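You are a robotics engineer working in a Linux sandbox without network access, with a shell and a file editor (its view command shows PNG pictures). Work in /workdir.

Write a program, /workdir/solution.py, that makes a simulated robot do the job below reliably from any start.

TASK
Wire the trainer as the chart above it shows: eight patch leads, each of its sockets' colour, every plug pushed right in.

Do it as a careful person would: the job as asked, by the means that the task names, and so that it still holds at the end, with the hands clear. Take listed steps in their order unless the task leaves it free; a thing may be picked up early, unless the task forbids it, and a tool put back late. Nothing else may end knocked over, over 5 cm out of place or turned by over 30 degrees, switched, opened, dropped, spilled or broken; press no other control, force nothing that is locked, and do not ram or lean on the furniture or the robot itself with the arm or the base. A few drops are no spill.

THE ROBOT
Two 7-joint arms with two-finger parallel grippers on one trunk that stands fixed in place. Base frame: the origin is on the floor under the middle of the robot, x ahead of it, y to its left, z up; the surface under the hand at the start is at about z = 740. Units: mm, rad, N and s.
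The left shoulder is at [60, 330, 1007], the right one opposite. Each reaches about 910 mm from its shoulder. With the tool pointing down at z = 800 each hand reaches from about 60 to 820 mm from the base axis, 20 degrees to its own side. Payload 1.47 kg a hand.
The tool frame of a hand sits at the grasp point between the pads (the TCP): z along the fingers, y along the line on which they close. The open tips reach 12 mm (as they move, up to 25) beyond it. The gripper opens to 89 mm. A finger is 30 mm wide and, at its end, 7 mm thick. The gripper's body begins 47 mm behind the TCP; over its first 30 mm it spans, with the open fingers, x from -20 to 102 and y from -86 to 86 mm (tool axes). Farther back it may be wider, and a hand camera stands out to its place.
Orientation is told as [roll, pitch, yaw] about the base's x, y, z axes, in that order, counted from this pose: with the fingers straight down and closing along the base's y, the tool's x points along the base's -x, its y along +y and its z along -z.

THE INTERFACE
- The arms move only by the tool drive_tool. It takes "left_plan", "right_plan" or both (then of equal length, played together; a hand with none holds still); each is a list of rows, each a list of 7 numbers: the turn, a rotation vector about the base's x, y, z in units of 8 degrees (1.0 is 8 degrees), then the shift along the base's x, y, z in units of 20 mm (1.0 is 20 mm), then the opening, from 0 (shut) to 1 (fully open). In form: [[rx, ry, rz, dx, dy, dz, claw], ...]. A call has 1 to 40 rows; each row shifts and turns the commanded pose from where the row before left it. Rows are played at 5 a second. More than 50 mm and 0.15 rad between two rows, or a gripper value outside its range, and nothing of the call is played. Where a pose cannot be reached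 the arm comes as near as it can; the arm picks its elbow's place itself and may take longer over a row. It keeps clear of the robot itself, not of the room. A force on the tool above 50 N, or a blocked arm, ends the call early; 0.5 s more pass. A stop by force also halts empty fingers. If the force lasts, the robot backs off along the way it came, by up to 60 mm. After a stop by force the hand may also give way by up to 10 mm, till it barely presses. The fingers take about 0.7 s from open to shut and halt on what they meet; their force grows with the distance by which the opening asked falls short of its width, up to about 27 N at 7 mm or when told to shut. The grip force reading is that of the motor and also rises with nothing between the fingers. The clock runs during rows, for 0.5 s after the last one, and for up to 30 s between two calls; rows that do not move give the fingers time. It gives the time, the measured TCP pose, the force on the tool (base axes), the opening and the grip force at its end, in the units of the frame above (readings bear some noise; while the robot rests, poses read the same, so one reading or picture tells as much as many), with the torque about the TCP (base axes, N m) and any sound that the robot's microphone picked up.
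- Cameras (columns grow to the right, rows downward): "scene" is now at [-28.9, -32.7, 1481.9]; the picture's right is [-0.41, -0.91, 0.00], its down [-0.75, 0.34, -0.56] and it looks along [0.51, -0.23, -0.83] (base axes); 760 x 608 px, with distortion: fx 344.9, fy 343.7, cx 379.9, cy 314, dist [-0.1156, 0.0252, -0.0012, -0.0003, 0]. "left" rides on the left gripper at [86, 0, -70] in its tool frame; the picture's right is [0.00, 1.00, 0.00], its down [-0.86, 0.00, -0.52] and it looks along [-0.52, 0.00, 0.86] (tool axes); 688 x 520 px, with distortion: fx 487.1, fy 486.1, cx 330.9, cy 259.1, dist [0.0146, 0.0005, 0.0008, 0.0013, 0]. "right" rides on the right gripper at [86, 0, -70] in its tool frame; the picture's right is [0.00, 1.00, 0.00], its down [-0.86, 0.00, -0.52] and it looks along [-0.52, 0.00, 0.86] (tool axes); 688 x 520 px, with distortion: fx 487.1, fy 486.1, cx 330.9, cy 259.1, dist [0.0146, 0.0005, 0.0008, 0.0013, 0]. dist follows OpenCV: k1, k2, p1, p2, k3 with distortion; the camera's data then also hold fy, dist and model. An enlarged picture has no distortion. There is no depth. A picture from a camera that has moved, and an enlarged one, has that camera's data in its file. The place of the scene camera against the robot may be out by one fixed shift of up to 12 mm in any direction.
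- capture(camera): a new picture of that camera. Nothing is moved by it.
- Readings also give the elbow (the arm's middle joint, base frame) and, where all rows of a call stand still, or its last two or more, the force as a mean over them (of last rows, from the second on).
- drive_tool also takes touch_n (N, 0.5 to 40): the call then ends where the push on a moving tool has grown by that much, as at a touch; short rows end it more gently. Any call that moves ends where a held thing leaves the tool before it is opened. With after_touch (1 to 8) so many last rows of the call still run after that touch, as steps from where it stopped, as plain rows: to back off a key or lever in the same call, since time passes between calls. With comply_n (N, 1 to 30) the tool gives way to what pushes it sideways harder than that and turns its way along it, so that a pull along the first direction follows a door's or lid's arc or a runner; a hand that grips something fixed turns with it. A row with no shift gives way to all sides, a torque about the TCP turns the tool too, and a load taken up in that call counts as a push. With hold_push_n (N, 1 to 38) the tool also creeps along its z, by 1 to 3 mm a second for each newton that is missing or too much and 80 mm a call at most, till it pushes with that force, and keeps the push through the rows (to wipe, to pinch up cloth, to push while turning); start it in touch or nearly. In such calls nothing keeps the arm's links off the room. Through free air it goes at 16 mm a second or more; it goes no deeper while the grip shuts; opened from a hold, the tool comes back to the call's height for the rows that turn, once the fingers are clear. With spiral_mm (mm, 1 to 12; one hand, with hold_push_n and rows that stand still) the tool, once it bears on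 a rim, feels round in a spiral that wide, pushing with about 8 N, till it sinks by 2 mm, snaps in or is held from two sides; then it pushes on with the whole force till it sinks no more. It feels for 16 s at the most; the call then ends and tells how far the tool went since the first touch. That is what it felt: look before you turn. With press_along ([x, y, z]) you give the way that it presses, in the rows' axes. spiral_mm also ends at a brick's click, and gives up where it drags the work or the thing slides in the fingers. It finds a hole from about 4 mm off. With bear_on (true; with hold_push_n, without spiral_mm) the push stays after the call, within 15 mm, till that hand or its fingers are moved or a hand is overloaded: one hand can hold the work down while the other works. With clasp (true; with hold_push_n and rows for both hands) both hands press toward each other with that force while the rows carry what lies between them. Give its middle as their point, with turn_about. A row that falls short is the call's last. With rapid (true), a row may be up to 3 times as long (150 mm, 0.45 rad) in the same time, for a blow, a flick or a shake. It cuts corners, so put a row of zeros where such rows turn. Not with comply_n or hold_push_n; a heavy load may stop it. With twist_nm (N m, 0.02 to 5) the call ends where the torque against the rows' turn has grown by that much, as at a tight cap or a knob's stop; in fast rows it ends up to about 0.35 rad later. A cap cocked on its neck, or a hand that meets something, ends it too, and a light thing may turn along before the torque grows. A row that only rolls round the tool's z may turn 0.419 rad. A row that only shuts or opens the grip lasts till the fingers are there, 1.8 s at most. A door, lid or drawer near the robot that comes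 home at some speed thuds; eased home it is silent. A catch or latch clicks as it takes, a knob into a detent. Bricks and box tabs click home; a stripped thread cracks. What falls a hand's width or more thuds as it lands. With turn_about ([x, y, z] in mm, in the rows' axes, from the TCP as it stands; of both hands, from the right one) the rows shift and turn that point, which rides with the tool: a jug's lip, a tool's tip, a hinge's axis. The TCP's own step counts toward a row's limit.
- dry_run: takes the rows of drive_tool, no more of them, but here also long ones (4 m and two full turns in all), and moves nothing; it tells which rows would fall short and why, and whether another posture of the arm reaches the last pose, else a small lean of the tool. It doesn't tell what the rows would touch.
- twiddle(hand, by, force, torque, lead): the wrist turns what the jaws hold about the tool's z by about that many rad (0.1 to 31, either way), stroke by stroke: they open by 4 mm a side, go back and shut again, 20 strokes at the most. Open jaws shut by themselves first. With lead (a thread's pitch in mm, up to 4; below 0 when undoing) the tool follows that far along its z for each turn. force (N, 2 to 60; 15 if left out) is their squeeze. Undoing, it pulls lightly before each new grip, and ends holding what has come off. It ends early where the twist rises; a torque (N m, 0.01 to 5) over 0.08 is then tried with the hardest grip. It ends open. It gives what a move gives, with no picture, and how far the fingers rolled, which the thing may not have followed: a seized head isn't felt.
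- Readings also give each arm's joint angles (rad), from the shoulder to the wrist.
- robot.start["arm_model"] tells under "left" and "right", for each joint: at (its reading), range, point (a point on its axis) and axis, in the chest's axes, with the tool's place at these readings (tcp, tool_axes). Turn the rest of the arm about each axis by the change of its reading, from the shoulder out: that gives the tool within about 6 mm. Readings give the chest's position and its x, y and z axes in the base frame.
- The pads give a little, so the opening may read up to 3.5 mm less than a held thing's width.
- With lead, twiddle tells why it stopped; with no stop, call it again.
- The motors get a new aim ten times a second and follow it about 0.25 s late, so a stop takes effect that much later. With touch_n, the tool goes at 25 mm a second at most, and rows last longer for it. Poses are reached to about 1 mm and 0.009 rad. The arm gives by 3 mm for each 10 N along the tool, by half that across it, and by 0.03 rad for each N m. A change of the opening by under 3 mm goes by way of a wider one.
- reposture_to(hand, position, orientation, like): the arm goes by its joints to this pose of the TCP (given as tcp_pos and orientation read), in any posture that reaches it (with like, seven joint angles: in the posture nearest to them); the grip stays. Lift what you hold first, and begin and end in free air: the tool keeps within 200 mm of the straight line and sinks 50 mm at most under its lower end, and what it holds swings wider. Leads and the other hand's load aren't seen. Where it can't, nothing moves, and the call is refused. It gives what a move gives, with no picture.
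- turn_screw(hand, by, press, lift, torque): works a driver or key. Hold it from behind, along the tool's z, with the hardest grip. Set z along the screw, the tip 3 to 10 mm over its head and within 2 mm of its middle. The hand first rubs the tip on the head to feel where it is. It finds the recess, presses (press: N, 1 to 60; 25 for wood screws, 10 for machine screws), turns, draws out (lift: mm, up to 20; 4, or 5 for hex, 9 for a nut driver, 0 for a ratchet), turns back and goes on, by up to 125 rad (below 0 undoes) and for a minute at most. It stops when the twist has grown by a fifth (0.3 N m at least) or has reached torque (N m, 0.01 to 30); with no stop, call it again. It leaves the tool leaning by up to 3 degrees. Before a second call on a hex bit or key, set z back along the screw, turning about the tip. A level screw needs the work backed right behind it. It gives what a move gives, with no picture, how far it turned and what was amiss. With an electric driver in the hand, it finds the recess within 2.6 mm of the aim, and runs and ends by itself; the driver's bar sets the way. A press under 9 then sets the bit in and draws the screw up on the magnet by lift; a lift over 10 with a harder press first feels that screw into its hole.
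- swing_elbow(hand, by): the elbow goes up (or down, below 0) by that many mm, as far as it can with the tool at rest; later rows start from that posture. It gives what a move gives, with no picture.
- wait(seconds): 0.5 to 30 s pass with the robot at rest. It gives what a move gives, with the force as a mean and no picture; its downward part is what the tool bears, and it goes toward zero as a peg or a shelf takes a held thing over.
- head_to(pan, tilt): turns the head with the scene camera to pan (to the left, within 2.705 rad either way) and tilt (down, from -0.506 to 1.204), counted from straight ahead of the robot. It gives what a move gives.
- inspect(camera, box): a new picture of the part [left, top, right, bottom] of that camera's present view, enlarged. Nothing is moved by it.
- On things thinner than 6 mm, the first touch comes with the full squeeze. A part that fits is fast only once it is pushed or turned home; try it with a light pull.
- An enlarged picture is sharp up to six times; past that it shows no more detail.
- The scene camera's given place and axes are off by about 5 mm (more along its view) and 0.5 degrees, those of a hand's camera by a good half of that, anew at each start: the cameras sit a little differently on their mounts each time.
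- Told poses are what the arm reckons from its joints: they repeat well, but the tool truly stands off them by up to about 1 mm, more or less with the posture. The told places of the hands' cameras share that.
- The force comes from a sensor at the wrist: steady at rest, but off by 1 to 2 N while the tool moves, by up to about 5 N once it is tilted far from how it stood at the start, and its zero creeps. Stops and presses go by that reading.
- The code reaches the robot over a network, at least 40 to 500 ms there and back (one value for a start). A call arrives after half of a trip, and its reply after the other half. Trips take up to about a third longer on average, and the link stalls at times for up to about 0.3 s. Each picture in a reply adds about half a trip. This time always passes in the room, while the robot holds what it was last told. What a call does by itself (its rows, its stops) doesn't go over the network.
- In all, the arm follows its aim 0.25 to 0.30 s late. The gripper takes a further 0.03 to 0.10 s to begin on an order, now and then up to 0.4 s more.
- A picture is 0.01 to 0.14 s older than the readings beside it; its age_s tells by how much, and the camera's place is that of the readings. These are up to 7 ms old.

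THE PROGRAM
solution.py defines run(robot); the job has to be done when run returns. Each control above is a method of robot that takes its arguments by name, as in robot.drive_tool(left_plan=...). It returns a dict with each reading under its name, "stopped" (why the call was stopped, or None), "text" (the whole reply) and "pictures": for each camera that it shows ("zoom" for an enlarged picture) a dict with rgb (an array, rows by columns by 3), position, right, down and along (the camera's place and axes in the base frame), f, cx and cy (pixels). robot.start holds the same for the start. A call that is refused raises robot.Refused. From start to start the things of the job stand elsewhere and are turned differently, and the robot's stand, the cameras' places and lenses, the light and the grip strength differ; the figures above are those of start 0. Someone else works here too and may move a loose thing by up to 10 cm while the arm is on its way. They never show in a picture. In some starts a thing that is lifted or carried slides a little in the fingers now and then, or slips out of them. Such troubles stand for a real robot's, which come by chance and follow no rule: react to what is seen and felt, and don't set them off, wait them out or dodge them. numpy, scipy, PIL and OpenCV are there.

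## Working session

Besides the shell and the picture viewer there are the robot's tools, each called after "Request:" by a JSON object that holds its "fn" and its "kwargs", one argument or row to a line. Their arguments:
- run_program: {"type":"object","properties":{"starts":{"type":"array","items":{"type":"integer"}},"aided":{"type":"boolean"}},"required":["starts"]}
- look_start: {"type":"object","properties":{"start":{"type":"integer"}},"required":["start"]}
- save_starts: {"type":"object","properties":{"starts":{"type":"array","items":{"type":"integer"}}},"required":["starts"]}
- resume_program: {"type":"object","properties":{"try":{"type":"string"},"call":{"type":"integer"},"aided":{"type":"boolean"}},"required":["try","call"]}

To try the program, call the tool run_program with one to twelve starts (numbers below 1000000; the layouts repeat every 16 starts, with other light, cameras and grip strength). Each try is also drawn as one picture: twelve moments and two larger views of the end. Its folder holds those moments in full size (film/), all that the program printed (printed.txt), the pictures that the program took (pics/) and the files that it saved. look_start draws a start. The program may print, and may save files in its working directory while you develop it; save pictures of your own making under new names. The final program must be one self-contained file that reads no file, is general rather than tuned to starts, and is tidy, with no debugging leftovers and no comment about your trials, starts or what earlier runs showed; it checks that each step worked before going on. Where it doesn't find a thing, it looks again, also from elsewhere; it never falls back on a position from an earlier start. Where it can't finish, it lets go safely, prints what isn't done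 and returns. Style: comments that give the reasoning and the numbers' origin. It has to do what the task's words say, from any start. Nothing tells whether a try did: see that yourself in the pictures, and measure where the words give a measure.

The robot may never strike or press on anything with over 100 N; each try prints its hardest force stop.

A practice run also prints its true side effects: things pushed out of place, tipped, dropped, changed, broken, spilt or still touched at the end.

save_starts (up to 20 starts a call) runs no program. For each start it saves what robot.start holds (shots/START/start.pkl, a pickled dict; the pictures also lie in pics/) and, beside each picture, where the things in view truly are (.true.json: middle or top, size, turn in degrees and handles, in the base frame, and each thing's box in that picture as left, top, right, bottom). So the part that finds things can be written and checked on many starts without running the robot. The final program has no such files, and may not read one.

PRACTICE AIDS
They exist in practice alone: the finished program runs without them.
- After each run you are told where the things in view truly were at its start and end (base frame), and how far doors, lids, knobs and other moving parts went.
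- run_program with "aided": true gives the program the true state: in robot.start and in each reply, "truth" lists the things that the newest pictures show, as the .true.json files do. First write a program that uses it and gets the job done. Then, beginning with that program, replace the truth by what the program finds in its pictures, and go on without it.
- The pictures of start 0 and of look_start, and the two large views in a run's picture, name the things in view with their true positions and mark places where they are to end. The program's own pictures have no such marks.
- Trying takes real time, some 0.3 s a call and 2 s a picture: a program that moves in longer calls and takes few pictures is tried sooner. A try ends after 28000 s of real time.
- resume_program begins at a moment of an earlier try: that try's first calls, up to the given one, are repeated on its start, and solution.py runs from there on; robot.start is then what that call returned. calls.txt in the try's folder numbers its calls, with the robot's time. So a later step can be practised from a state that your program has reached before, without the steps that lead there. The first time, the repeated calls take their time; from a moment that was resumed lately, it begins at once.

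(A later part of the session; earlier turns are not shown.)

```bash
cd /workdir && cat src/50_rig.py src/20_arm.py
```

```text
class Setback(Exception):
    """A step didn't work. The job then gets clear, looks again and goes on from what it finds."""


class Plan:
    """Ways for an arm through a line of poses: the postures in which they begin and end, and the
    cost of the worst posture on each. `pose` is the last pose, `cost` that of the best way."""

    def __init__(self, hand, first, last, costs, pose):
        self.hand, self.first, self.last, self.costs, self.pose = hand, first, last, costs, pose
        self.cost = costs.min(initial=np.inf)

    @classmethod
    def none(cls, hand):
        return cls(hand, np.zeros((0, 7)), np.zeros((0, 7)), np.zeros(0), None)


class Rig:
    """The robot's controls, in terms of poses (position, axes) and postures."""

    def __init__(self, robot):
        self.robot, self.now = robot, dict(robot.start)
        self.arms = {h: Arm(robot.start, h) for h in HANDS}
        self.claw = {h: float(np.clip(self.width(h) / FULL_OPEN, 0, 1)) for h in HANDS}
        self.aim = {h: self.pose(h) for h in HANDS}     # the commanded poses, from which rows count
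        self.parked = set()
        self.bench = None
        self.cords = np.zeros((0, 4))       # spheres round the plugged leads, which free travel keeps off
        self.sounds = ""                    # what has been heard since this was last emptied
        self.rng = np.random.default_rng(2)
        self.mounts = {}
        for hand in HANDS:
            picture = self.picture(hand)
            self.mounts[hand] = Mount(picture, self.pose(hand))
            self.mounts[hand].learn(picture, self.width(hand))

    def call(self, name, **args):
        try:
            reply = getattr(self.robot, name)(**args)
        except self.robot.Refused as refusal:
            DEV_log("refused", refusal)  # DEV
            raise Setback("%s was refused: %s" % (name, refusal))
        self.now.update(reply)
        self.sounds += "".join(line for line in reply["text"].splitlines() if line.startswith("heard"))
        DEV_call(self, name, args, reply)  # DEV
        return reply

    def pose(self, hand):
        return (np.array(self.now[hand + "_tcp_pos"], float),
                Rotation.from_euler("xyz", self.now[hand + "_orientation"]).as_matrix() @ TOOL_DOWN)

    def joints(self, hand):
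        return np.array(self.now[hand + "_joint angles"], float)

    def width(self, hand):
        return self.now[hand + "_grip_width"]

    def force(self, hand):
        return np.array(self.now[hand + "_ft_force"], float)

    def picture(self, camera):
        return self.call("capture", camera=camera)["pictures"][camera]

    def look(self, hand):
        picture, mount = self.picture(hand), self.mounts[hand]
        if not mount.known and self.width(hand) > FULL_OPEN - 3:
            mount.learn(picture, self.width(hand))
        return mount.view(picture, self.pose(hand), self.width(hand))

    def zoom(self, box):
        return View(self.call("inspect", camera="scene", box=[int(b) for b in box])["pictures"]["zoom"])

    def drive(self, hand, poses, speed=150.0, opening=None, rest=0, gently=False, **options):
        """Move the tool along straight lines through the poses, at about `speed` mm/s; `gently`, so
        that a hanging lead doesn't swing. Returns False if the move was stopped."""
        if opening is not None:
            self.claw[hand] = float(np.clip(opening / FULL_OPEN, 0, 1))
        path = [self.aim[hand]]
        for goal in poses:
            path += line_of_poses(path[-1], goal, min(speed / 5, 45), min(speed / 1100 + 0.02, 0.14))
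        path = (eased(path) if gently else path) + path[-1:] * rest
        for part in (path[k:k + 41] for k in range(0, len(path) - 1, 40)):
            rows = [[*(Rotation.from_matrix(b[1] @ a[1].T).as_rotvec(degrees=True) / 8).tolist(),
                     *((b[0] - a[0]) / 20).tolist(), self.claw[hand]] for a, b in zip(part, part[1:])]
            reply = self.call("drive_tool", **{hand + "_plan": rows}, **options)
            self.aim[hand] = part[-1]
            if "on the row's line" in reply["text"]:
                # After a touch the commanded pose stays on the way, as far along as the tool got.
                fine = part[:1] + [p for a, b in zip(part, part[1:]) for p in line_of_poses(a, b, 0.2)]
                self.aim[hand] = min(fine, key=lambda p: np.linalg.norm(p[0] - self.pose(hand)[0]))
            elif reply["stopped"] or "now the measured" in reply["text"]:
                self.aim[hand] = self.pose(hand)
            DEV_err(self, hand)  # DEV
            if reply["stopped"]:
                return False
        return True

    def grip(self, hand, opening):
        self.drive(hand, [], opening=opening, rest=1)

    def reposture(self, hand, q):
        """Go to a posture by the joints. False if the robot refuses."""
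        position, axes = self.arms[hand].pose(q)
        try:
            reply = self.call("reposture_to", hand=hand, position=position.tolist(), like=list(map(float, q)),
                              orientation=Rotation.from_matrix(axes @ TOOL_DOWN).as_euler("xyz").tolist())
        except Setback:
            return False
        self.aim[hand] = self.pose(hand) if reply["stopped"] else (position, axes)
        DEV_err(self, hand)  # DEV
        if reply["stopped"]:
            raise Setback("the %s arm was stopped: %s" % (hand, reply["stopped"]))
        return True

    def gaps(self, hand, Q, travelling=False):
        """Clearance of the links and of the hand. A plan for later leaves out an arm that will be
        parked by then. In free travel there is a third one, from the plugged cords."""
        arm, other = self.arms[hand], self.arms[OTHER[hand]].bulk(self.joints(OTHER[hand]))
        if not travelling:
            return arm.clearance(Q, self.bench, other if OTHER[hand] in self.parked else None)
        cords = np.linalg.norm(arm.balls(Q)[:, :, None] - self.cords[:, :3], axis=3) - self.cords[:, 3] - arm.radii[:, None]
        return np.array([*arm.clearance(Q, self.bench, other), cords.min((1, 2), initial=1e3)])

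    def posture_cost(self, hand, Q, hand_gap):
        links, tool = self.gaps(hand, Q)
        cost = self.arms[hand].strain(Q) + np.clip(40 - links, 0, None) / 15
        return np.where((links > 8) & (tool > hand_gap), cost, np.inf)

    def plan(self, hand, poses, hand_gap=2.0, keep=20):
        """The ways in which an arm can carry its tool along straight lines through the poses."""
        Q = self.arms[hand].postures(poses[0], self.joints(hand))
        costs, chosen = self.posture_cost(hand, Q, hand_gap) if len(Q) else np.zeros(0), []
        for k in np.argsort(costs):
            if np.isfinite(costs[k]) and all(np.abs(Q[k] - Q[j]).max() > 0.3 for j in chosen):
                chosen.append(k)
        chosen = chosen[:keep]
        return self.extend(Plan(hand, Q[chosen], Q[chosen], costs[chosen], poses[0]), poses[1:], hand_gap)

    def extend(self, plan, poses, hand_gap=2.0):
        """The ways of a plan that get on through further poses."""
        for pose in poses:
            if not len(plan.costs):
                break
            steps, good = self.arms[plan.hand].follow(plan.last, line_of_poses(plan.pose, pose, 35, 0.2))
            along = self.posture_cost(plan.hand, steps.reshape(-1, 7), hand_gap).reshape(steps.shape[:2])
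            costs = np.maximum(plan.costs, along.max(0))
            good &= np.isfinite(costs)
            plan = Plan(plan.hand, plan.first[good], steps[-1][good], costs[good], pose)
        return plan

    def swivel_costs(self, starts, plan, anchor):
        """What it costs to go from each of some postures to each beginning of a plan by turning all
        joints evenly, with a plug in hand whose cord ends at `anchor`. The tool must keep near the
        straight way and turn little more than it has to, else the cord winds round the fingers."""
        share, shape = np.linspace(0, 1, 9)[:, None], (len(starts), len(plan.first), 9)
        Q = starts[:, None, None] + (plan.first - starts[:, None])[:, :, None] * share
        tcp, axes = (v.reshape(shape + v.shape[1:]) for v in self.arms[plan.hand].chain(Q.reshape(-1, 7))[:2])

        def angles(A, B):
            return np.arccos(np.clip(((A * B).sum((-2, -1)) - 1) / 2, -1, 1))

        held = usual_hold(None)
        stray = np.linalg.norm(tcp - tcp[:, :, :1] * (1 - share) - tcp[:, :, -1:] * share, axis=3).max(2)
        detour = angles(axes[:, :, 1:], axes[:, :, :-1]).sum(2) - angles(axes[:, :, 0], axes[:, :, -1])
        stretch = np.linalg.norm(tcp + axes @ held.at(PLUG_LEN) - anchor, axis=3).max(2)
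        height = self.bench.gap(tcp + axes @ held.at(-PIN_LEN)).min(2)
        costs = (stray / 80) ** 2 + (detour / 0.6) ** 2 + np.clip(stretch - 230, 0, None) / 10 + np.clip(65 - height, 0, None) / 6
        costs[(costs > 12) | (stretch > CORD_LEN - 5) | (axes[..., 2, 2].max(2) > 0.2)] = np.inf
        near = np.isfinite(costs)
        if near.any():
            links, tool = self.gaps(plan.hand, Q[near].reshape(-1, 7))
            costs[near] += np.where(((links > 8) & (tool > 12)).reshape(-1, 9).all(1), 0, np.inf)
        return costs + plan.costs

    def link(self, plan, following, anchor):
        """The ways of a plan from whose end the arm can swivel on into another plan."""
        if max(plan.cost, following.cost) == np.inf:
            return Plan.none(plan.hand)
        costs = np.maximum(plan.costs, self.swivel_costs(plan.last, following, anchor).min(1))
        good = np.isfinite(costs)
        return Plan(plan.hand, plan.first[good], plan.last[good], costs[good], following.pose)

    def swivel(self, plan, anchor):
        """Turn the hand, with a plug in it, to the beginning of a plan."""
        hand = plan.hand
        for _ in range(8):
            costs = self.swivel_costs(self.joints(hand)[None], plan, anchor)[0]
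            goal = plan.first[costs.argmin()]
            DEV_log("swivel", round(costs.min(), 1), round(plan.costs[costs.argmin()], 1), self.joints(hand), goal)  # DEV
            if costs.min() == np.inf:
                break
            share = self.approach(hand, goal)
            if share == 1 and np.abs(self.joints(hand) - goal).max() < 0.6:
                return
            # Where reposture_to won't go, the tool is driven over the first third of the way.
            if not share and not self.drive(hand, [self.arms[hand].pose(q) for q in np.linspace(self.joints(hand), goal, 10)[1:4]]):
                break
        raise Setback("the %s hand can't be turned with the lead in it" % hand)

    def effort(self, hand, Q):
        """A cost for the way from the present posture: the big joints count most."""
        return np.linalg.norm((Q - self.joints(hand)) * [1, 1, 0.8, 0.8, 0.5, 0.5, 0.35], axis=-1)

    def route(self, hand, stops):
        """Postures to pass on the way to the last of `stops`, each reached by turning all joints evenly:
        these stops if that way is clear, else others. None if no way is found."""
        arm, start, goal = self.arms[hand], self.joints(hand), stops[-1]
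        ends = np.array([start, goal])
        end_gaps, end_places = self.gaps(hand, ends, True), arm.chain(ends)[0]

        def clear(A, B):
            n = int(np.abs(B - A).max() / 0.12) + 3
            Q = (A + (B - A) * np.linspace(0, 1, n)[:, None, None]).reshape(-1, 7)
            # The links keep 15 mm clear, the hand 35 and all 65 from cords, except near ends that are closer.
            away = np.linalg.norm(arm.chain(Q)[0][:, None] - end_places, axis=2)
            needed = np.minimum([[15], [35], [65]], (end_gaps[:, None] - 3 + np.maximum(away - 30, 0) / 6).min(2))
            return (self.gaps(hand, Q, True) > needed).all(0).reshape(n, -1).all(0)

        if clear(start[None], goal[None])[0]:
            return [goal]
        if clear(np.array([start] + stops[:-1]), np.array(stops)).all():
            return stops
        for spread in (0.2, 0.35, 0.6, 0.6, 1.0, 1.0):
            # Postures strewn about the straight way; one, or two in turn, are tried as a detour.
            share = self.rng.uniform(0.1, 0.9, (400, 1))
            via = np.clip(start + (goal - start) * share + self.rng.normal(size=(400, 7)) * spread,
                          arm.limits[:, 0] + 0.15, arm.limits[:, 1] - 0.15)
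            via = via[clear(via, via)]
            via = via[np.argsort(np.linalg.norm(via - start, axis=1) + np.linalg.norm(via - goal, axis=1))[:60]]
            if not len(via):
                continue
            first, last = clear(start[None], via), clear(via, goal[None])
            if (first & last).any():
                return [via[(first & last).argmax()], goal]
            pairs = np.array([(a, b) for a in via[first][:10] for b in via[last][:10]])
            if len(pairs):
                linked = clear(pairs[:, 0], pairs[:, 1])
                if linked.any():
                    return [*pairs[linked.argmax()], goal]
        return None

    def travel(self, hand, goals, costs):
        """Go through free air to the best of these postures that has a way to it. False if none has.
        The arm may end a move in another posture than it was asked to, so the rest of the way is
        checked anew after each."""
        for k in np.argsort(costs + 0.7 * self.effort(hand, goals))[:4]:
            stops = [goals[k]]
            for _ in range(10):
                stops = self.route(hand, stops)
                share = stops and self.approach(hand, stops[0])
                if share == 1 and len(stops) == 1 and np.abs(self.joints(hand) - goals[k]).max() < 0.6:
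                    return True
                if not share or share == 1 and len(stops) == 1:
                    break
                stops = stops[int(share):]
        return False

    def approach(self, hand, q):
        """Go all the way to a posture, else half or a quarter of it. Returns that share, or 0.
        reposture_to strays from an even turn of the joints where that takes the tool 200 mm off
        the straight line or 50 mm under it."""
        start = self.joints(hand)
        if np.abs(q - start).max() < 0.02:
            return 1
        for share in (1, 0.5, 0.25):
            end = start + share * (q - start)
            path = self.arms[hand].chain(np.linspace(start, end, 11))[0]
            stray = np.linalg.norm(path - np.linspace(path[0], path[-1], 11), axis=1).max()
            if stray < 170 and path[:, 2].min() > path[[0, -1], 2].min() - 40 and self.reposture(hand, end):
                return share
        return 0

    def reach(self, hand, options):
        """Travel to the best of [(pose, cost)] in free air."""
        goals, costs = np.zeros((0, 7)), np.zeros(0)
        for pose, extra in sorted(options, key=lambda o: o[1]):
            if len(goals) and (costs + 0.7 * self.effort(hand, goals)).min() < extra + 0.7:
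                break
            plan = self.plan(hand, [pose], 30, keep=5)
            if len(plan.costs):
                clear = (self.gaps(hand, plan.first, True) > [[8], [8], [50]]).all(0)
                goals, costs = np.vstack([goals, plan.first[clear]]), np.r_[costs, plan.costs[clear] + extra]
        return self.travel(hand, goals, costs)

    def look_at(self, hand, target, distance, tilts=(15, 30, 45), swing=20):
        """A picture of a point from above, tilted toward the wall by one of `tilts`, or None."""
        mount, options = self.mounts[hand], []
        for tilt, turned in itertools.product(tilts, (0, -swing, swing, -2 * swing, 2 * swing)):
            way = turn(UP, turned) @ self.bench.way([1, 0, 0])
            along = np.sin(np.radians(tilt)) * way - np.cos(np.radians(tilt)) * UP
            right = np.cross(UP, way)
            axes = np.column_stack([right, np.cross(along, right), along]) @ mount.axes.T
            options.append(((target - along * distance - axes @ mount.eye, axes),
                            abs(tilt - tilts[0]) / 20 + abs(turned) / 25))
        if not self.reach(hand, options):
            return None
        # Wide open, the fingers leave the middle of the picture free.
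        if self.claw[hand] < 1:
            self.grip(hand, FULL_OPEN)
        view = self.look(hand)
        self.grip(hand, OPEN)
        return view


class Arm:
    """Kinematics of one arm from robot.start["arm_model"], with spheres for its bulk.

    drive_tool solves the joints locally and stalls at a joint's end, so postures are chosen here."""

    # Spheres: (index of the joint that carries it, offset from that joint's point with all joints
    # at zero, radius). The radii are generous guesses from the scene camera's view of the arm.
    LINK_BALLS = [(1, (0, 0, 110), 68), (1, (0, 0, 200), 62), (3, (0, 0, 0), 100),
                  (3, (-77, 0, 95), 68), (3, (-77, 0, 180), 55), (3, (-77, 0, 260), 62),
                  (4, (0, 0, 0), 80), (5, (-76, 0, 0), 58), (5, (-76, 0, 60), 48)]
    CAMERA = (86, 0, -72)
    # Spheres in the tool frame: flange, body, cable box, knuckles, camera and its bracket, fingers.
    HAND_BALLS = [((0, 0, -140), 42), ((0, 22, -100), 38), ((0, -22, -100), 38),
                  ((0, 50, -125), 25), ((0, -50, -125), 25), ((0, 30, -55), 22), ((0, -30, -55), 22),
                  (CAMERA, 22), ((60, 0, -105), 16), ((0, 0, -15), 20), ((0, 0, 10), 10)]

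    def __init__(self, start, hand):
        model, chest = start["arm_model"][hand], np.array(start["chest position"], float)
        self.hand = hand
        self.limits = np.array(model["range"], float)
        # Beyond these the wrist folds into the forearm, and the forearm into the upper arm.
        self.limits[5, 1] = min(self.limits[5, 1], 2.45)
        self.limits[3, 1] = min(self.limits[3, 1], 2.93)
        self._set(np.array(model["point"]) + chest, unit(model["axis"]), np.array(model["tcp"]) + chest,
                  Rotation.from_matrix(np.array(model["tool_axes"]).T).as_matrix())
        tcp, axes, points, joint_axes, _ = self.chain(-np.array([model["at"]], float))
        self._set(points[0], joint_axes[0], tcp[0], axes[0])
        self.shoulder = self.points[0]
        self.radii = np.array([b[2] for b in self.LINK_BALLS] + [b[1] for b in self.HAND_BALLS], float)
        self.rng = np.random.default_rng(1)

    def _set(self, points, axes, tcp, tool):
        self.points, self.axes, self.tcp, self.tool = points, axes, tcp, tool
        self.skew = [np.cross(np.eye(3), a) for a in axes]

    def chain(self, Q):
        """For postures Q (n x 7): TCP, tool axes, joint points, joint axes and link rotations."""
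        R, t = np.broadcast_to(np.eye(3), (len(Q), 3, 3)), np.zeros((len(Q), 3))
        points, axes, links = [], [], []
        sin, cos = np.sin(Q), np.cos(Q)
        for i, K in enumerate(self.skew):
            p = R @ self.points[i] + t
            points.append(p)
            axes.append(R @ self.axes[i])
            R = R @ (np.eye(3) + sin[:, i, None, None] * K + (1 - cos[:, i, None, None]) * (K @ K))
            t = p - R @ self.points[i]
            links.append(R)
        return R @ self.tcp + t, R @ self.tool, np.stack(points, 1), np.stack(axes, 1), links

    def pose(self, q):
        tcp, axes = self.chain(np.array([q], float))[:2]
        return tcp[0], axes[0]

    def balls(self, Q):
        tcp, axes, points, _, links = self.chain(Q)
        return np.stack([points[:, j] + links[j] @ np.array(o, float) for j, o, _ in self.LINK_BALLS]
                        + [tcp + axes @ np.array(o, float) for o, _ in self.HAND_BALLS], 1)

    @staticmethod
    def _jacobian(tcp, points, axes):
        # Lengths count in units of 300 mm, so that they weigh about as much as radians.
        return np.concatenate([np.cross(axes, tcp[:, None] - points) / 300, axes], 2).transpose(0, 2, 1)

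    def solve(self, pose, Q, rounds=40):
        """Damped least squares from each posture of Q. Returns the postures and which arrived."""
        Q = np.array(Q, float)
        low, high = self.limits[:, 0] + 0.06, self.limits[:, 1] - 0.06
        for _ in range(rounds + 1):
            tcp, R, points, axes, _ = self.chain(Q)
            miss = np.hstack([(pose[0] - tcp) / 300,
                              Rotation.from_matrix(pose[1] @ R.transpose(0, 2, 1)).as_rotvec()])
            size = np.linalg.norm(miss, axis=1, keepdims=True)
            if size.max() < 5e-4:
                break
            J = self._jacobian(tcp, points, axes)
            # A joint near its end is moved less, and the spare freedom is used to lead it away.
            near = np.clip(1 - (high - Q) / 0.4, 0, 1) - np.clip(1 - (Q - low) / 0.4, 0, 1)
            away = -0.25 * near * np.abs(near) * np.minimum(1, 8 * size)
            W = J * (1.02 - np.abs(near) ** 2)[:, None]
            want = miss * np.minimum(1, 0.5 / (size + 1e-9)) - (J @ away[..., None])[..., 0]
            dual = np.linalg.solve(W @ J.transpose(0, 2, 1) + 4e-4 * np.eye(6), want[..., None])
            step = away + (W.transpose(0, 2, 1) @ dual)[..., 0]
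            Q = np.clip(Q + step / np.maximum(1, np.abs(step).max(1, keepdims=True) / 0.6), low, high)
        return Q, size[:, 0] < 2e-3

    def postures(self, pose, near=None, count=72):
        """A spread of postures that reach the pose."""
        if np.linalg.norm(pose[0] - 247 * pose[1][:, 2] - self.shoulder) > 725:
            return np.zeros((0, 7))     # the wrist, 247 mm behind the TCP, is out of reach
        seeds = self.rng.uniform([-2.6, -1.2, -2.6, 1.0, -3, -1.3, -3], [2.6, 1.2, 2.6, 2.5, 3, 1.9, 3], (count, 7))
        if near is not None:
            seeds[:count // 3] = near + self.rng.normal(size=(count // 3, 7)) * 0.45
            seeds[0] = near
        Q, ok = self.solve(pose, np.clip(seeds, *self.limits.T))
        return Q[ok]

    def follow(self, Q, poses):
        """Carry postures along a line of poses. Returns all steps (poses x n x 7) and which got through."""
        steps, good = [], np.ones(len(Q), bool)
        for pose in poses:
            nxt, ok = self.solve(pose, Q, 8)
            good &= ok & (np.abs(nxt - Q).max(1) < 0.45)
            Q = nxt
            steps.append(Q)
        return np.array(steps), good

    def strain(self, Q):
        """A cost that grows near the ends of the joints and near singular postures."""
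        tcp, _, points, axes, _ = self.chain(Q)
        weakest = np.linalg.svd(self._jacobian(tcp, points, axes), compute_uv=False)[:, -1]
        room = np.minimum(Q - self.limits[:, 0], self.limits[:, 1] - Q)
        return (6 * (np.clip(1 - room / 0.45, 0, 1) ** 2).sum(1)
                + 8 * np.clip(1 - weakest / 0.25, 0, 1) ** 2)

    def clearance(self, Q, bench, other=None):
        """Per posture: how far the links, and how far the hand, stay from the room and the robot."""
        B, r, n = self.balls(Q), self.radii, len(self.LINK_BALLS)
        gap = bench.gap(B) if bench is not None else B[..., 2] - 900
        # The mast of the head stands at x = -100; the arm's own column is under its shoulder.
        gap = np.minimum(gap, np.hypot(B[..., 0] + 100, B[..., 1]) - np.where(B[..., 2] > 1350, 130, 60))
        column = B[:, 3:] - self.shoulder
        column[..., 2] = np.maximum(column[..., 2], 0)
        gap[:, 3:] = np.minimum(gap[:, 3:], np.linalg.norm(column, axis=2) - 85)
        upper = np.linalg.norm(B[:, 6:, None] - B[:, None, :3], axis=3) - r[:3]
        gap[:, 6:] = np.minimum(gap[:, 6:], upper.min(2))
        fore = np.linalg.norm(B[:, n:, None] - B[:, None, 3:6], axis=3) - r[3:6]
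        gap[:, n:] = np.minimum(gap[:, n:], fore.min(2) + 10)
        if other is not None:       # the robot itself halts its arms about 45 mm apart by these spheres
            gap = np.minimum(gap, (np.linalg.norm(B[:, :, None] - other[0], axis=3) - other[1]).min(2) - 50)
        gap -= r
        return gap[:, :n].min(1), gap[:, n:].min(1)

    def bulk(self, q):
        """Centres and radii of the whole arm at a posture, as an obstacle for the other one."""
        column = self.shoulder + np.outer([0, -120, -240], UP)
        return np.vstack([self.balls(np.array([q], float))[0], column]), np.r_[self.radii, 105, 70, 70]
```

```bash
cd /workdir && cat src/55_plans.py src/10_geometry.py
```

```text
# The fingers meet a plug at 60 degrees: steeper, the gripper would touch the trainer's face when
# the plug is in; flatter, the camera would touch the bench when it is picked up.
SLANT = 60.0
GRIP_BEHIND = 19.0      # the fingertip's middle behind the plug's face: 6 mm spare at the socket
OPEN, NARROW = 26.0, 18.5       # openings that fit between a lead's two plugs, and beside another lead
RELEASE = 17.0          # the opening that fits between sockets
CAGE = 13.7             # the opening in which a 13 mm plug lies free but can't turn
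HANG = 287.0            # how far a plug is lifted when the lead's other pin leaves the bench
ARC = 26.0              # the cord arcs out of a level plug, and hangs this far behind its tail
READY = 150.0           # the height at which the hand has room to swivel over the bench
HEADINGS = (45, 0, 90)  # of a held plug as its lead is laid, in degrees from the wall
LOWER_ORDER = (11, 12, 13, 14, 15, 10, 9, 8)
PATIENCE = 12           # setbacks after which a lead is given up
DRAG = 70.0             # a plug dragged by a little more than its length lies in line with the pull

# How the fingers take a lying plug: at what angle to its pin, how far turned about the upright
# (180: with the camera over the pin), how far behind its face, and how wide open.
Grip = namedtuple("Grip", "slant twist behind opening", defaults=(SLANT, 0, GRIP_BEHIND, OPEN))
USUAL = Grip()
# Slants, twists and places along the plug. For a socket it has to sit in the fingers as usual. A steeper
# grip keeps the camera well off the cord, and can be changed to that. Just to move a plug any will do.
USUAL_GRIPS = ([SLANT], [0], [GRIP_BEHIND])
STEEP_GRIPS = ((90, 75), (0, -18, 18, -35, 35), [GRIP_BEHIND])
ANY_GRIPS = ((90, 75, 105, 60, 120), (0, -18, 18, -35, 35, 180, 162, 198), (GRIP_BEHIND, 8, -2, 28))


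def skew(grip):
    """By how much the closing fingers turn the plug, as they bring it square to themselves."""
    return (grip.twist + 90) % 180 - 90


def squared(grip):
    return grip._replace(twist=grip.twist - skew(grip))


def grasp_pose(plug, bench, grip=USUAL):
    """The tool's pose round a lying plug, with the lowest corner of its pads on the bench."""
    axes = turn(UP, grip.twist) @ hold_frame(plug.pin * [1, 1, 0], UP, grip.slant)
    tip = plug.at(grip.behind)
    tip[2] = bench.origin[2] + PAD_CORNER[0] * abs(axes[2, 0])
    return tip - PAD_CORNER[2] * axes[:, 2], axes


def bite(grip):
    """The length of a plug's body that the pads get between them. Leaning, they reach down to its
    middle only near their lowest corner."""
    lean = np.cos(np.radians(grip.slant))
    toward = np.array([max(-15, 15 - BODY_R / max(abs(lean), 0.01)), 15])
    ends = grip.behind + toward * np.copysign(1, lean) * np.cos(np.radians(grip.twist))
    return np.ptp(np.clip(ends, 0, BODY_LEN + 3))


def askew(grip):
    """Whether the pads get too short a hold on a plug to bring it square to themselves."""
    return skew(grip) != 0 and bite(grip) < 20


def crowding(plug, grip=USUAL):
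    """The square mm of cords, and of other plugs, where the fingers come down and close."""
    if plug.around is None:
        return 0.0, 0.0
    lean, half = np.cos(np.radians(grip.slant)), int(grip.opening / 2 + 8.5)      # a finger is 7 mm thick
    # Counted toward the pads' lowest corner, beyond which a leaning finger overhangs the bench.
    toward, aside = np.meshgrid(np.arange(-15, 16 + 12 * abs(lean)), np.arange(-half, half + 1.0))
    behind = toward * np.copysign(1, lean)
    c, s = np.cos(np.radians(grip.twist)), np.sin(np.radians(grip.twist))
    cells = tuple(np.rint([grip.behind + c * behind + s * aside, c * aside - s * behind]).astype(int) + AROUND)
    # Away from that corner the fingers slope up over a cord that lies flat.
    weight = np.where((15 - toward) * abs(lean) < 5, 1.0, 0.4)
    return float((plug.around[0][cells] * weight).sum()), float(plug.around[1][cells].sum())


def hover_pose(grasp):
    """From here the camera sees the plug ahead of the fingertips."""
    return grasp[0] + 16 * UP - 80 * grasp[1][:, 2], grasp[1]


def shifted(pose, shift):
    return pose[0] + shift, pose[1]


def camera_room(bench, plug, socket):
    """How far to the side of the cord that arcs out of a socket the camera comes down, when its
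    free plug is taken by the usual grip. Pressed down, the arc would shove the plug away."""
    position, axes = grasp_pose(plug, bench)
    fingers, camera = bench.local([position, position + axes @ Arm.CAMERA])[:, 1] - SOCKETS[socket, 1]
    return camera * np.sign(fingers)


def swing(bench, pin, goal):
    """The turn about the upright, in degrees, from one heading of a plug to another. Of two ways
    that are nearly as long it is the one by which the pin points away from the trainer, since by
    the other a plugged cord winds round the fingers."""
    first, last = (np.degrees(np.arctan2(-p @ bench.axes[:, 1], -p @ bench.axes[:, 0])) for p in (pin, goal))
    return last - first if abs(last - first) < 235 else (last - first + 180) % 360 - 180


def moving_poses(bench, plug, grip, place, last):
    """Lift a plug, carry it over and lower it till it is nearly at its place, with the hand as for the grip `last`."""
    lifted = shifted(grasp_pose(plug, bench, grip), 60 * UP - 15 * plug.pin)
    target = grasp_pose(place, bench, last)
    over = shifted(target, 60 * UP)
    halfway = (lifted[0] + over[0]) / 2, turn(UP, (swing(bench, plug.pin, place.pin) - skew(grip)) / 2) @ lifted[1]
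    return [lifted, halfway, over, shifted(target, 16 * UP)]


def lifting_poses(bench, plug, over):
    """Lift a lead by this plug: straight up at first, since the pin may be next to the trainer's side,
    then to over a point. A plug under the chart's corner is first drawn back from there."""
    grasp, pin = grasp_pose(plug, bench), usual_hold(None).at(-PIN_LEN)
    for back in (15, 45, 75, 105):
        poses = [shifted(grasp, height * UP - back * plug.pin) for height in ((170,) if back == 15 else (35, 170))]
        poses += [hanging_pose(bench, over, plug.pin, HANG + h) for h in (-60, 30)]
        path = line_of_poses(shifted(poses[-3], -60 * UP), poses[-3]) + line_of_poses(*poses[-3:-1]) + poses[-1:]
        if bench.gap(np.array([position + axes @ pin for position, axes in path])).min() > 8:
            return poses
    return None


def hanging_pose(bench, below, pin, height):
    """The tool's pose that holds a plug level along `pin`, with its cord hanging over a point."""
    return shifted(grasp_pose(Plug(None, below + (ARC + PLUG_LEN) * pin, pin), bench), height * UP)


def laying_poses(bench, free, pin):
    """With the held plug along `pin`: lower the hanging one and drag it till it lies as `free`.
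    Held 180 mm high, the cord is just taut 145 mm from the lying plug's tail."""
    touch = free.at(-PIN_LEN - DRAG)
    return [hanging_pose(bench, touch, pin, HANG + 30), hanging_pose(bench, touch, pin, HANG - 10),
            hanging_pose(bench, free.at(PLUG_LEN + 145), pin, 180)]


def lead_line(bench, socket, free):
    """About where a lead with one plug in lies: straight out from its socket, then round to the free plug."""
    root, tail = bench.point([-105, SOCKETS[socket, 1], 0]), free.at(PLUG_LEN)
    corner = bench.point([bench.local(tail)[0] - 10, SOCKETS[socket, 1], 0])
    t = np.linspace(0, 1, 24)[:, None]
    return np.vstack([(1 - t) ** 2 * root + 2 * t * (1 - t) * corner + t ** 2 * tail, free.at(np.arange(34, -16, -8))])


def nearest(points, others):
    """For each point, the distance to the nearest of the others."""
    return np.linalg.norm(points[:, None] - others, axis=2).min(1, initial=np.inf)


def as_held(plug, pose):
    """A plug in the axes of the tool."""
    return Plug(plug.colour, (plug.face - pose[0]) @ pose[1], plug.pin @ pose[1])


def usual_hold(colour, grip=USUAL):
    """The plug in the tool's axes after a grip. The hand's camera shows it 1.4 mm nearer to the
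    fingertips than its measures alone would put it."""
    plug = Plug(colour, (BODY_R - 1.4) * UP, [1, 0, 0])
    return as_held(plug, grasp_pose(plug, Bench(np.zeros(3), 0), squared(grip)))


def slant_of(held):
    return np.degrees(np.arctan2(-held.pin[0], held.pin[2]))


def pin_pose(held, tip, pin, back):
    """The tool's pose that puts the held plug's pin tip at a point, pointing along `pin`."""
    squaring = Rotation.from_rotvec(np.cross(held.pin, unit(held.pin * [1, 0, 1]))).as_matrix()
    axes = hold_frame(pin, back, slant_of(held)) @ squaring
    return tip - axes @ held.at(-PIN_LEN), axes


class WayIn:
    """How a hand comes to a socket: it leans over the face toward `back`, which is
    `azimuth` degrees from up the slope toward the left."""

    def __init__(self, bench, hand, socket, azimuth):
        self.bench, self.hand, self.socket, self.azimuth = bench, hand, socket, azimuth
        self.hole, self.out = bench.point(SOCKETS[socket]), bench.way(FACE_N)
        self.back = bench.way(turn(FACE_N, azimuth) @ FACE_UP)
        self.aside = np.cross(self.out, self.back)
        self.plan, self.cost = None, 0.0        # the arm's plan, from the entry in and out again

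    def pose(self, held, out, back=0.0, aside=0.0):
        """The tool's pose with the pin's tip so many mm from the socket's mouth."""
        return pin_pose(held, self.hole + out * self.out + back * self.back + aside * self.aside,
                        -self.out, self.back)

    def standoff(self, held, aside=0.0):
        """Here the camera sees the socket past the plug, and bare face behind the plug."""
        return self.pose(held, 25, 42, aside + (0 if self.socket < 8 else -8 * np.sign(self.azimuth)))

    def entry(self):
        """Where the way in begins: above the plugs that are in, and the arcs of their cords."""
        held = usual_hold(None)
        position, axes = self.standoff(held)
        height = self.bench.local(position + axes @ held.at(-PIN_LEN))[2]
        return position + self.bench.way([-40, 0, (192 if self.socket < 8 else 130) - height]), axes

    def ready(self, plug):
        """Before the hand swivels to the entry, it holds its plug level in front of the trainer,
        between the socket and a lying plug."""
        x, y, _ = self.bench.local(plug.at(PLUG_LEN))
        return self.bench.point([min(x, -150), (2 * SOCKETS[self.socket, 1] + y) / 3, 0])

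    def way_out(self, pose):
        """Back along the fingers to where the plug can be seen, then clear of the cords."""
        seen = shifted(pose, -55 * pose[1][:, 2])
        return [seen, shifted(seen, 35 * self.back + 35 * self.out + 45 * UP)]

    def in_and_out(self, held):
        seated = self.pose(held, -PIN_LEN)
        return [self.standoff(held), seated, *self.way_out(seated)]

    def room(self, plugged):
        """How far the opening fingers stay from the plugs in other sockets."""
        if not plugged:
            return np.inf
        heights = np.arange(0, PLUG_LEN + 1, 3.0)
        position, axes = self.pose(usual_hold(None), -PIN_LEN)
        x, y, z = ((self.bench.point(SOCKETS[list(plugged), None] + heights[:, None] * FACE_N) - position) @ axes).T
        # Half the gripper's width along the tool, from pictures: pad, finger, its joint, knuckles.
        half = RELEASE / 2 + np.interp(z, [-47, -30, -20, -16, 7, 9], [42, 20, 20, 13.5, 13.5, 7])
        gaps = np.array([np.abs(x) - np.where(z > -47, 15, 20), np.abs(y) - half, z - PAD_CORNER[2]])
        radius = np.interp(heights, [BODY_LEN, PLUG_LEN], [BODY_R, TAIL_R])[:, None]
        return (np.linalg.norm(np.maximum(gaps, 0), axis=0) - radius).min()


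class Litter:
    """What the newest pictures showed lying on the bench: a map for each colour, and the plugs."""

    CELL = 2.0

    def __init__(self):
        self.corner = np.array([BENCH_FRONT - 30, -660.0])
        x, y = np.meshgrid(np.arange(self.corner[0], BENCH_BACK, self.CELL),
                           np.arange(self.corner[1], -self.corner[1], self.CELL), indexing="ij")
        self.cells = np.stack([x, y, np.full_like(x, 3.0)], -1)
        self.maps = {colour: np.zeros(x.shape, bool) for colour in COLOURS}
        self.plugs = []

    def note(self, view, bench, plugged):
        """Take in a picture. Returns the plugs that it shows."""
        free = 1 - hidden_mask(view, bench, plugged)
        free[[0, -1]] = free[:, [0, -1]] = 0
        plane = bench.point(self.cells)
        seen = (view.sample(free, plane) > 0) & (np.linalg.norm(plane - view.eye, axis=2) < 700)
        for colour, chance in view.colours().items():
            self.maps[colour][seen] = view.sample(chance, plane)[seen] > 0.25
        found = lying_plugs(view, bench, plugged)
        for plug in found:
            plug.around = surroundings(view, plug, found)
        self.plugs = found + [p for p in self.plugs
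                              if not seen[self.index(bench, p.at(np.array([-5, 20, 45])))].all()
                              and all(np.linalg.norm(p.at(15) - q.at(15)) > 12 for q in found)]
        return found

    def index(self, bench, points):
        k = np.rint((bench.local(points)[..., :2] - self.corner) / self.CELL).astype(int)
        return tuple(np.moveaxis(np.clip(k, 0, np.array(self.cells.shape[:2]) - 1), -1, 0))

    def joined(self, bench, plug):
        """The cells that its colour runs on to from a plug, and the other plugs there, nearest first."""
        # Grown by a cell or two, a cord is still in one piece where another one crosses it.
        parts = ndimage.label(ndimage.binary_dilation(self.maps[plug.colour], iterations=2))[0]
        mine = np.isin(parts, parts[self.index(bench, plug.at(np.arange(5, 40, 5)))]) & (parts > 0)
        others = [p for p in self.plugs if p.colour == plug.colour and mine[self.index(bench, p.at(15))]
                  and np.linalg.norm(p.at(15) - plug.at(15)) > 12]
        return mine, sorted(others, key=lambda p: np.linalg.norm(p.face - plug.face))

    def without(self, bench, plug, mates=1):
        """The litter as it will be once a plug's lead is lifted, with `mates` more plugs on the bench."""
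        (cells, others), rest = self.joined(bench, plug), copy.copy(self)
        # More plugs than that mean that another lead touches this one, and can't be told from it.
        if len(others) <= mates:
            rest.maps = {**self.maps, plug.colour: self.maps[plug.colour] & ~cells}
        rest.plugs = [p for p in self.plugs if p not in others[:mates] and not p.matches(plug)]
        return rest

    def add(self, bench, plug):
        """Enter a plug that has been laid down but not yet seen."""
        self.maps[plug.colour][self.index(bench, plug.at(np.arange(-PIN_LEN, 100, self.CELL)))] = True

    def room(self, colours=COLOURS):
        """For each cell, the distance to the nearest lead."""
        return cv2.distanceTransform(1 - np.any([self.maps[c] for c in colours], axis=0).astype(np.uint8),
                                     cv2.DIST_L2, 3).clip(0, 500) * self.CELL


import copy
import itertools
from collections import namedtuple

import numpy as np
import cv2
from scipy import ndimage
from scipy.optimize import least_squares, linear_sum_assignment
from scipy.spatial.transform import Rotation

UP = np.array([0.0, 0.0, 1.0])
TOOL_DOWN = np.diag([-1.0, 1.0, -1.0])   # tool axes (columns) at roll = pitch = yaw = 0
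HANDS = ("left", "right")
OTHER, SIDE = {"left": "right", "right": "left"}, {"left": 1, "right": -1}
BENCH_Z = 740.0                          # from the task: where to begin seeking the trainer

# The trainer and its bench, measured from camera pictures (mm). The bench frame has its origin
# on the bench under the middle of the sloping face, x toward the wall, y to the left, z up.
PITCH, ROW_GAP, RING_R = 42.0, 84.0, 9.0
FACE_Z = 90.0                            # height of the face's middle
FACE_N = np.array([-1.0, 0.0, 1.0]) / np.sqrt(2)     # the face slopes at 45 degrees
FACE_UP = np.array([1.0, 0.0, 1.0]) / np.sqrt(2)
BOX_FRONT, BOX_BACK, BOX_SIDE, BOX_TOP = -68.0, 120.0, 184.0, 159.0
BENCH_FRONT, BENCH_BACK, BENCH_SIDE = -255.0, 240.0, 728.0
# The chart is a board behind the trainer that leans back by 22 degrees.
CHART_FOOT, CHART_UP, CHART_SIDE = np.array([121.0, 0.0, 150.0]), np.array([0.375, 0.0, 0.927]), 210.0
# Sockets 0-7 are the upper row and 8-15 the lower one, each from left to right.
SOCKETS = np.array([FACE_Z * UP + row * ROW_GAP * FACE_UP + [0, (3.5 - i) * PITCH, 0]
                    for row in (0.5, -0.5) for i in range(8)])

# A plug, along its axis from the front face of its body (mm), measured from close pictures.
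PIN_LEN, BODY_LEN, PLUG_LEN, BODY_R, TAIL_R = 16.0, 31.0, 42.0, 6.5, 2.8
CORD_LEN, CORD_R = 280.0, 1.5
AROUND = 65                              # how far about a lying plug other leads are noted

# The lower corner of a nearly shut finger pad on the camera's side, in the tool frame.
PAD_CORNER = np.array([15.0, 0.0, 25.0])
FULL_OPEN = 89.0


def unit(v):
    v = np.asarray(v, float)
    return v / np.linalg.norm(v, axis=-1, keepdims=True)


def turn(axis, degrees):
    return Rotation.from_rotvec(unit(axis) * np.radians(degrees)).as_matrix()


def angle_between(Ra, Rb):
    return Rotation.from_matrix(Ra @ Rb.T).magnitude()


def hold_frame(pin, back, slant):
    """Tool axes that hold a plug pointing along `pin`, with the hand on the side `back` of it
    and `slant` degrees between pin and fingers. The camera is then behind the plug."""
    pin = unit(pin)
    back = unit(back - pin * (back @ pin))
    c, s = np.cos(np.radians(slant)), np.sin(np.radians(slant))
    z, x = c * pin - s * back, -s * pin - c * back
    return np.column_stack([x, np.cross(z, x), z])


def line_of_poses(a, b, step=15.0, step_rad=0.08):
    """Evenly spaced poses (position, axes) after a, up to and including b."""
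    rv = Rotation.from_matrix(b[1] @ a[1].T).as_rotvec()
    n = max(1, int(np.ceil(max(np.linalg.norm(b[0] - a[0]) / step, np.linalg.norm(rv) / step_rad))))
    return [(a[0] + (b[0] - a[0]) * k / n, Rotation.from_rotvec(rv * k / n).as_matrix() @ a[1])
            for k in range(1, n + 1)]


def eased(path):
    """The poses of successive rows, each step spread over one second, and that twice. A hanging lead
    is a pendulum with a period of about a second, which such a move leaves at rest.
    The path may turn about one axis only."""
    steps = np.array([[*(b[0] - a[0]), *Rotation.from_matrix(b[1] @ a[1].T).as_rotvec()] for a, b in zip(path, path[1:])])
    second = np.ones(5) / 5
    sums = np.cumsum([np.convolve(np.convolve(s, second), second) for s in steps.T], axis=1).T
    return path[:1] + [(path[0][0] + s[:3], Rotation.from_rotvec(s[3:]).as_matrix() @ path[0][1]) for s in sums]


class Bench:
    """Where the bench frame lies in the robot's base frame."""

    def __init__(self, origin, yaw):
        self.origin, self.yaw = np.array(origin, float), float(yaw)
        self.axes = turn(UP, np.degrees(yaw))

    def point(self, p):
        return self.origin + np.asarray(p, float) @ self.axes.T

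    def way(self, d):
        return np.asarray(d, float) @ self.axes.T

    def local(self, p):
        return (np.asarray(p, float) - self.origin) @ self.axes

    @staticmethod
    def trainer_gap(q):
        """Distance of bench-frame points from the trainer's case (negative inside)."""
        over_face = (q - FACE_Z * UP) @ FACE_N
        profile = np.maximum.reduce([over_face, BOX_FRONT - q[..., 0], q[..., 0] - BOX_BACK,
                                     q[..., 2] - BOX_TOP])
        side = np.abs(q[..., 1]) - BOX_SIDE
        return np.where((profile > 0) & (side > 0), np.hypot(profile, side), np.maximum(profile, side))

    def gap(self, p):
        """Distance of base-frame points from bench top, trainer, chart, back wall and left wall."""
        q = self.local(p)
        before, under = (q - CHART_FOOT) @ np.cross(CHART_UP, [0, 1, 0]), CHART_FOOT[2] - q[..., 2]
        chart = np.linalg.norm(np.maximum([before, under, np.abs(q[..., 1]) - CHART_SIDE], 0), axis=0)
        return np.minimum.reduce([q[..., 2], BENCH_BACK - 10 - q[..., 0], BENCH_SIDE - q[..., 1],
                                  self.trainer_gap(q), chart - 10])
```

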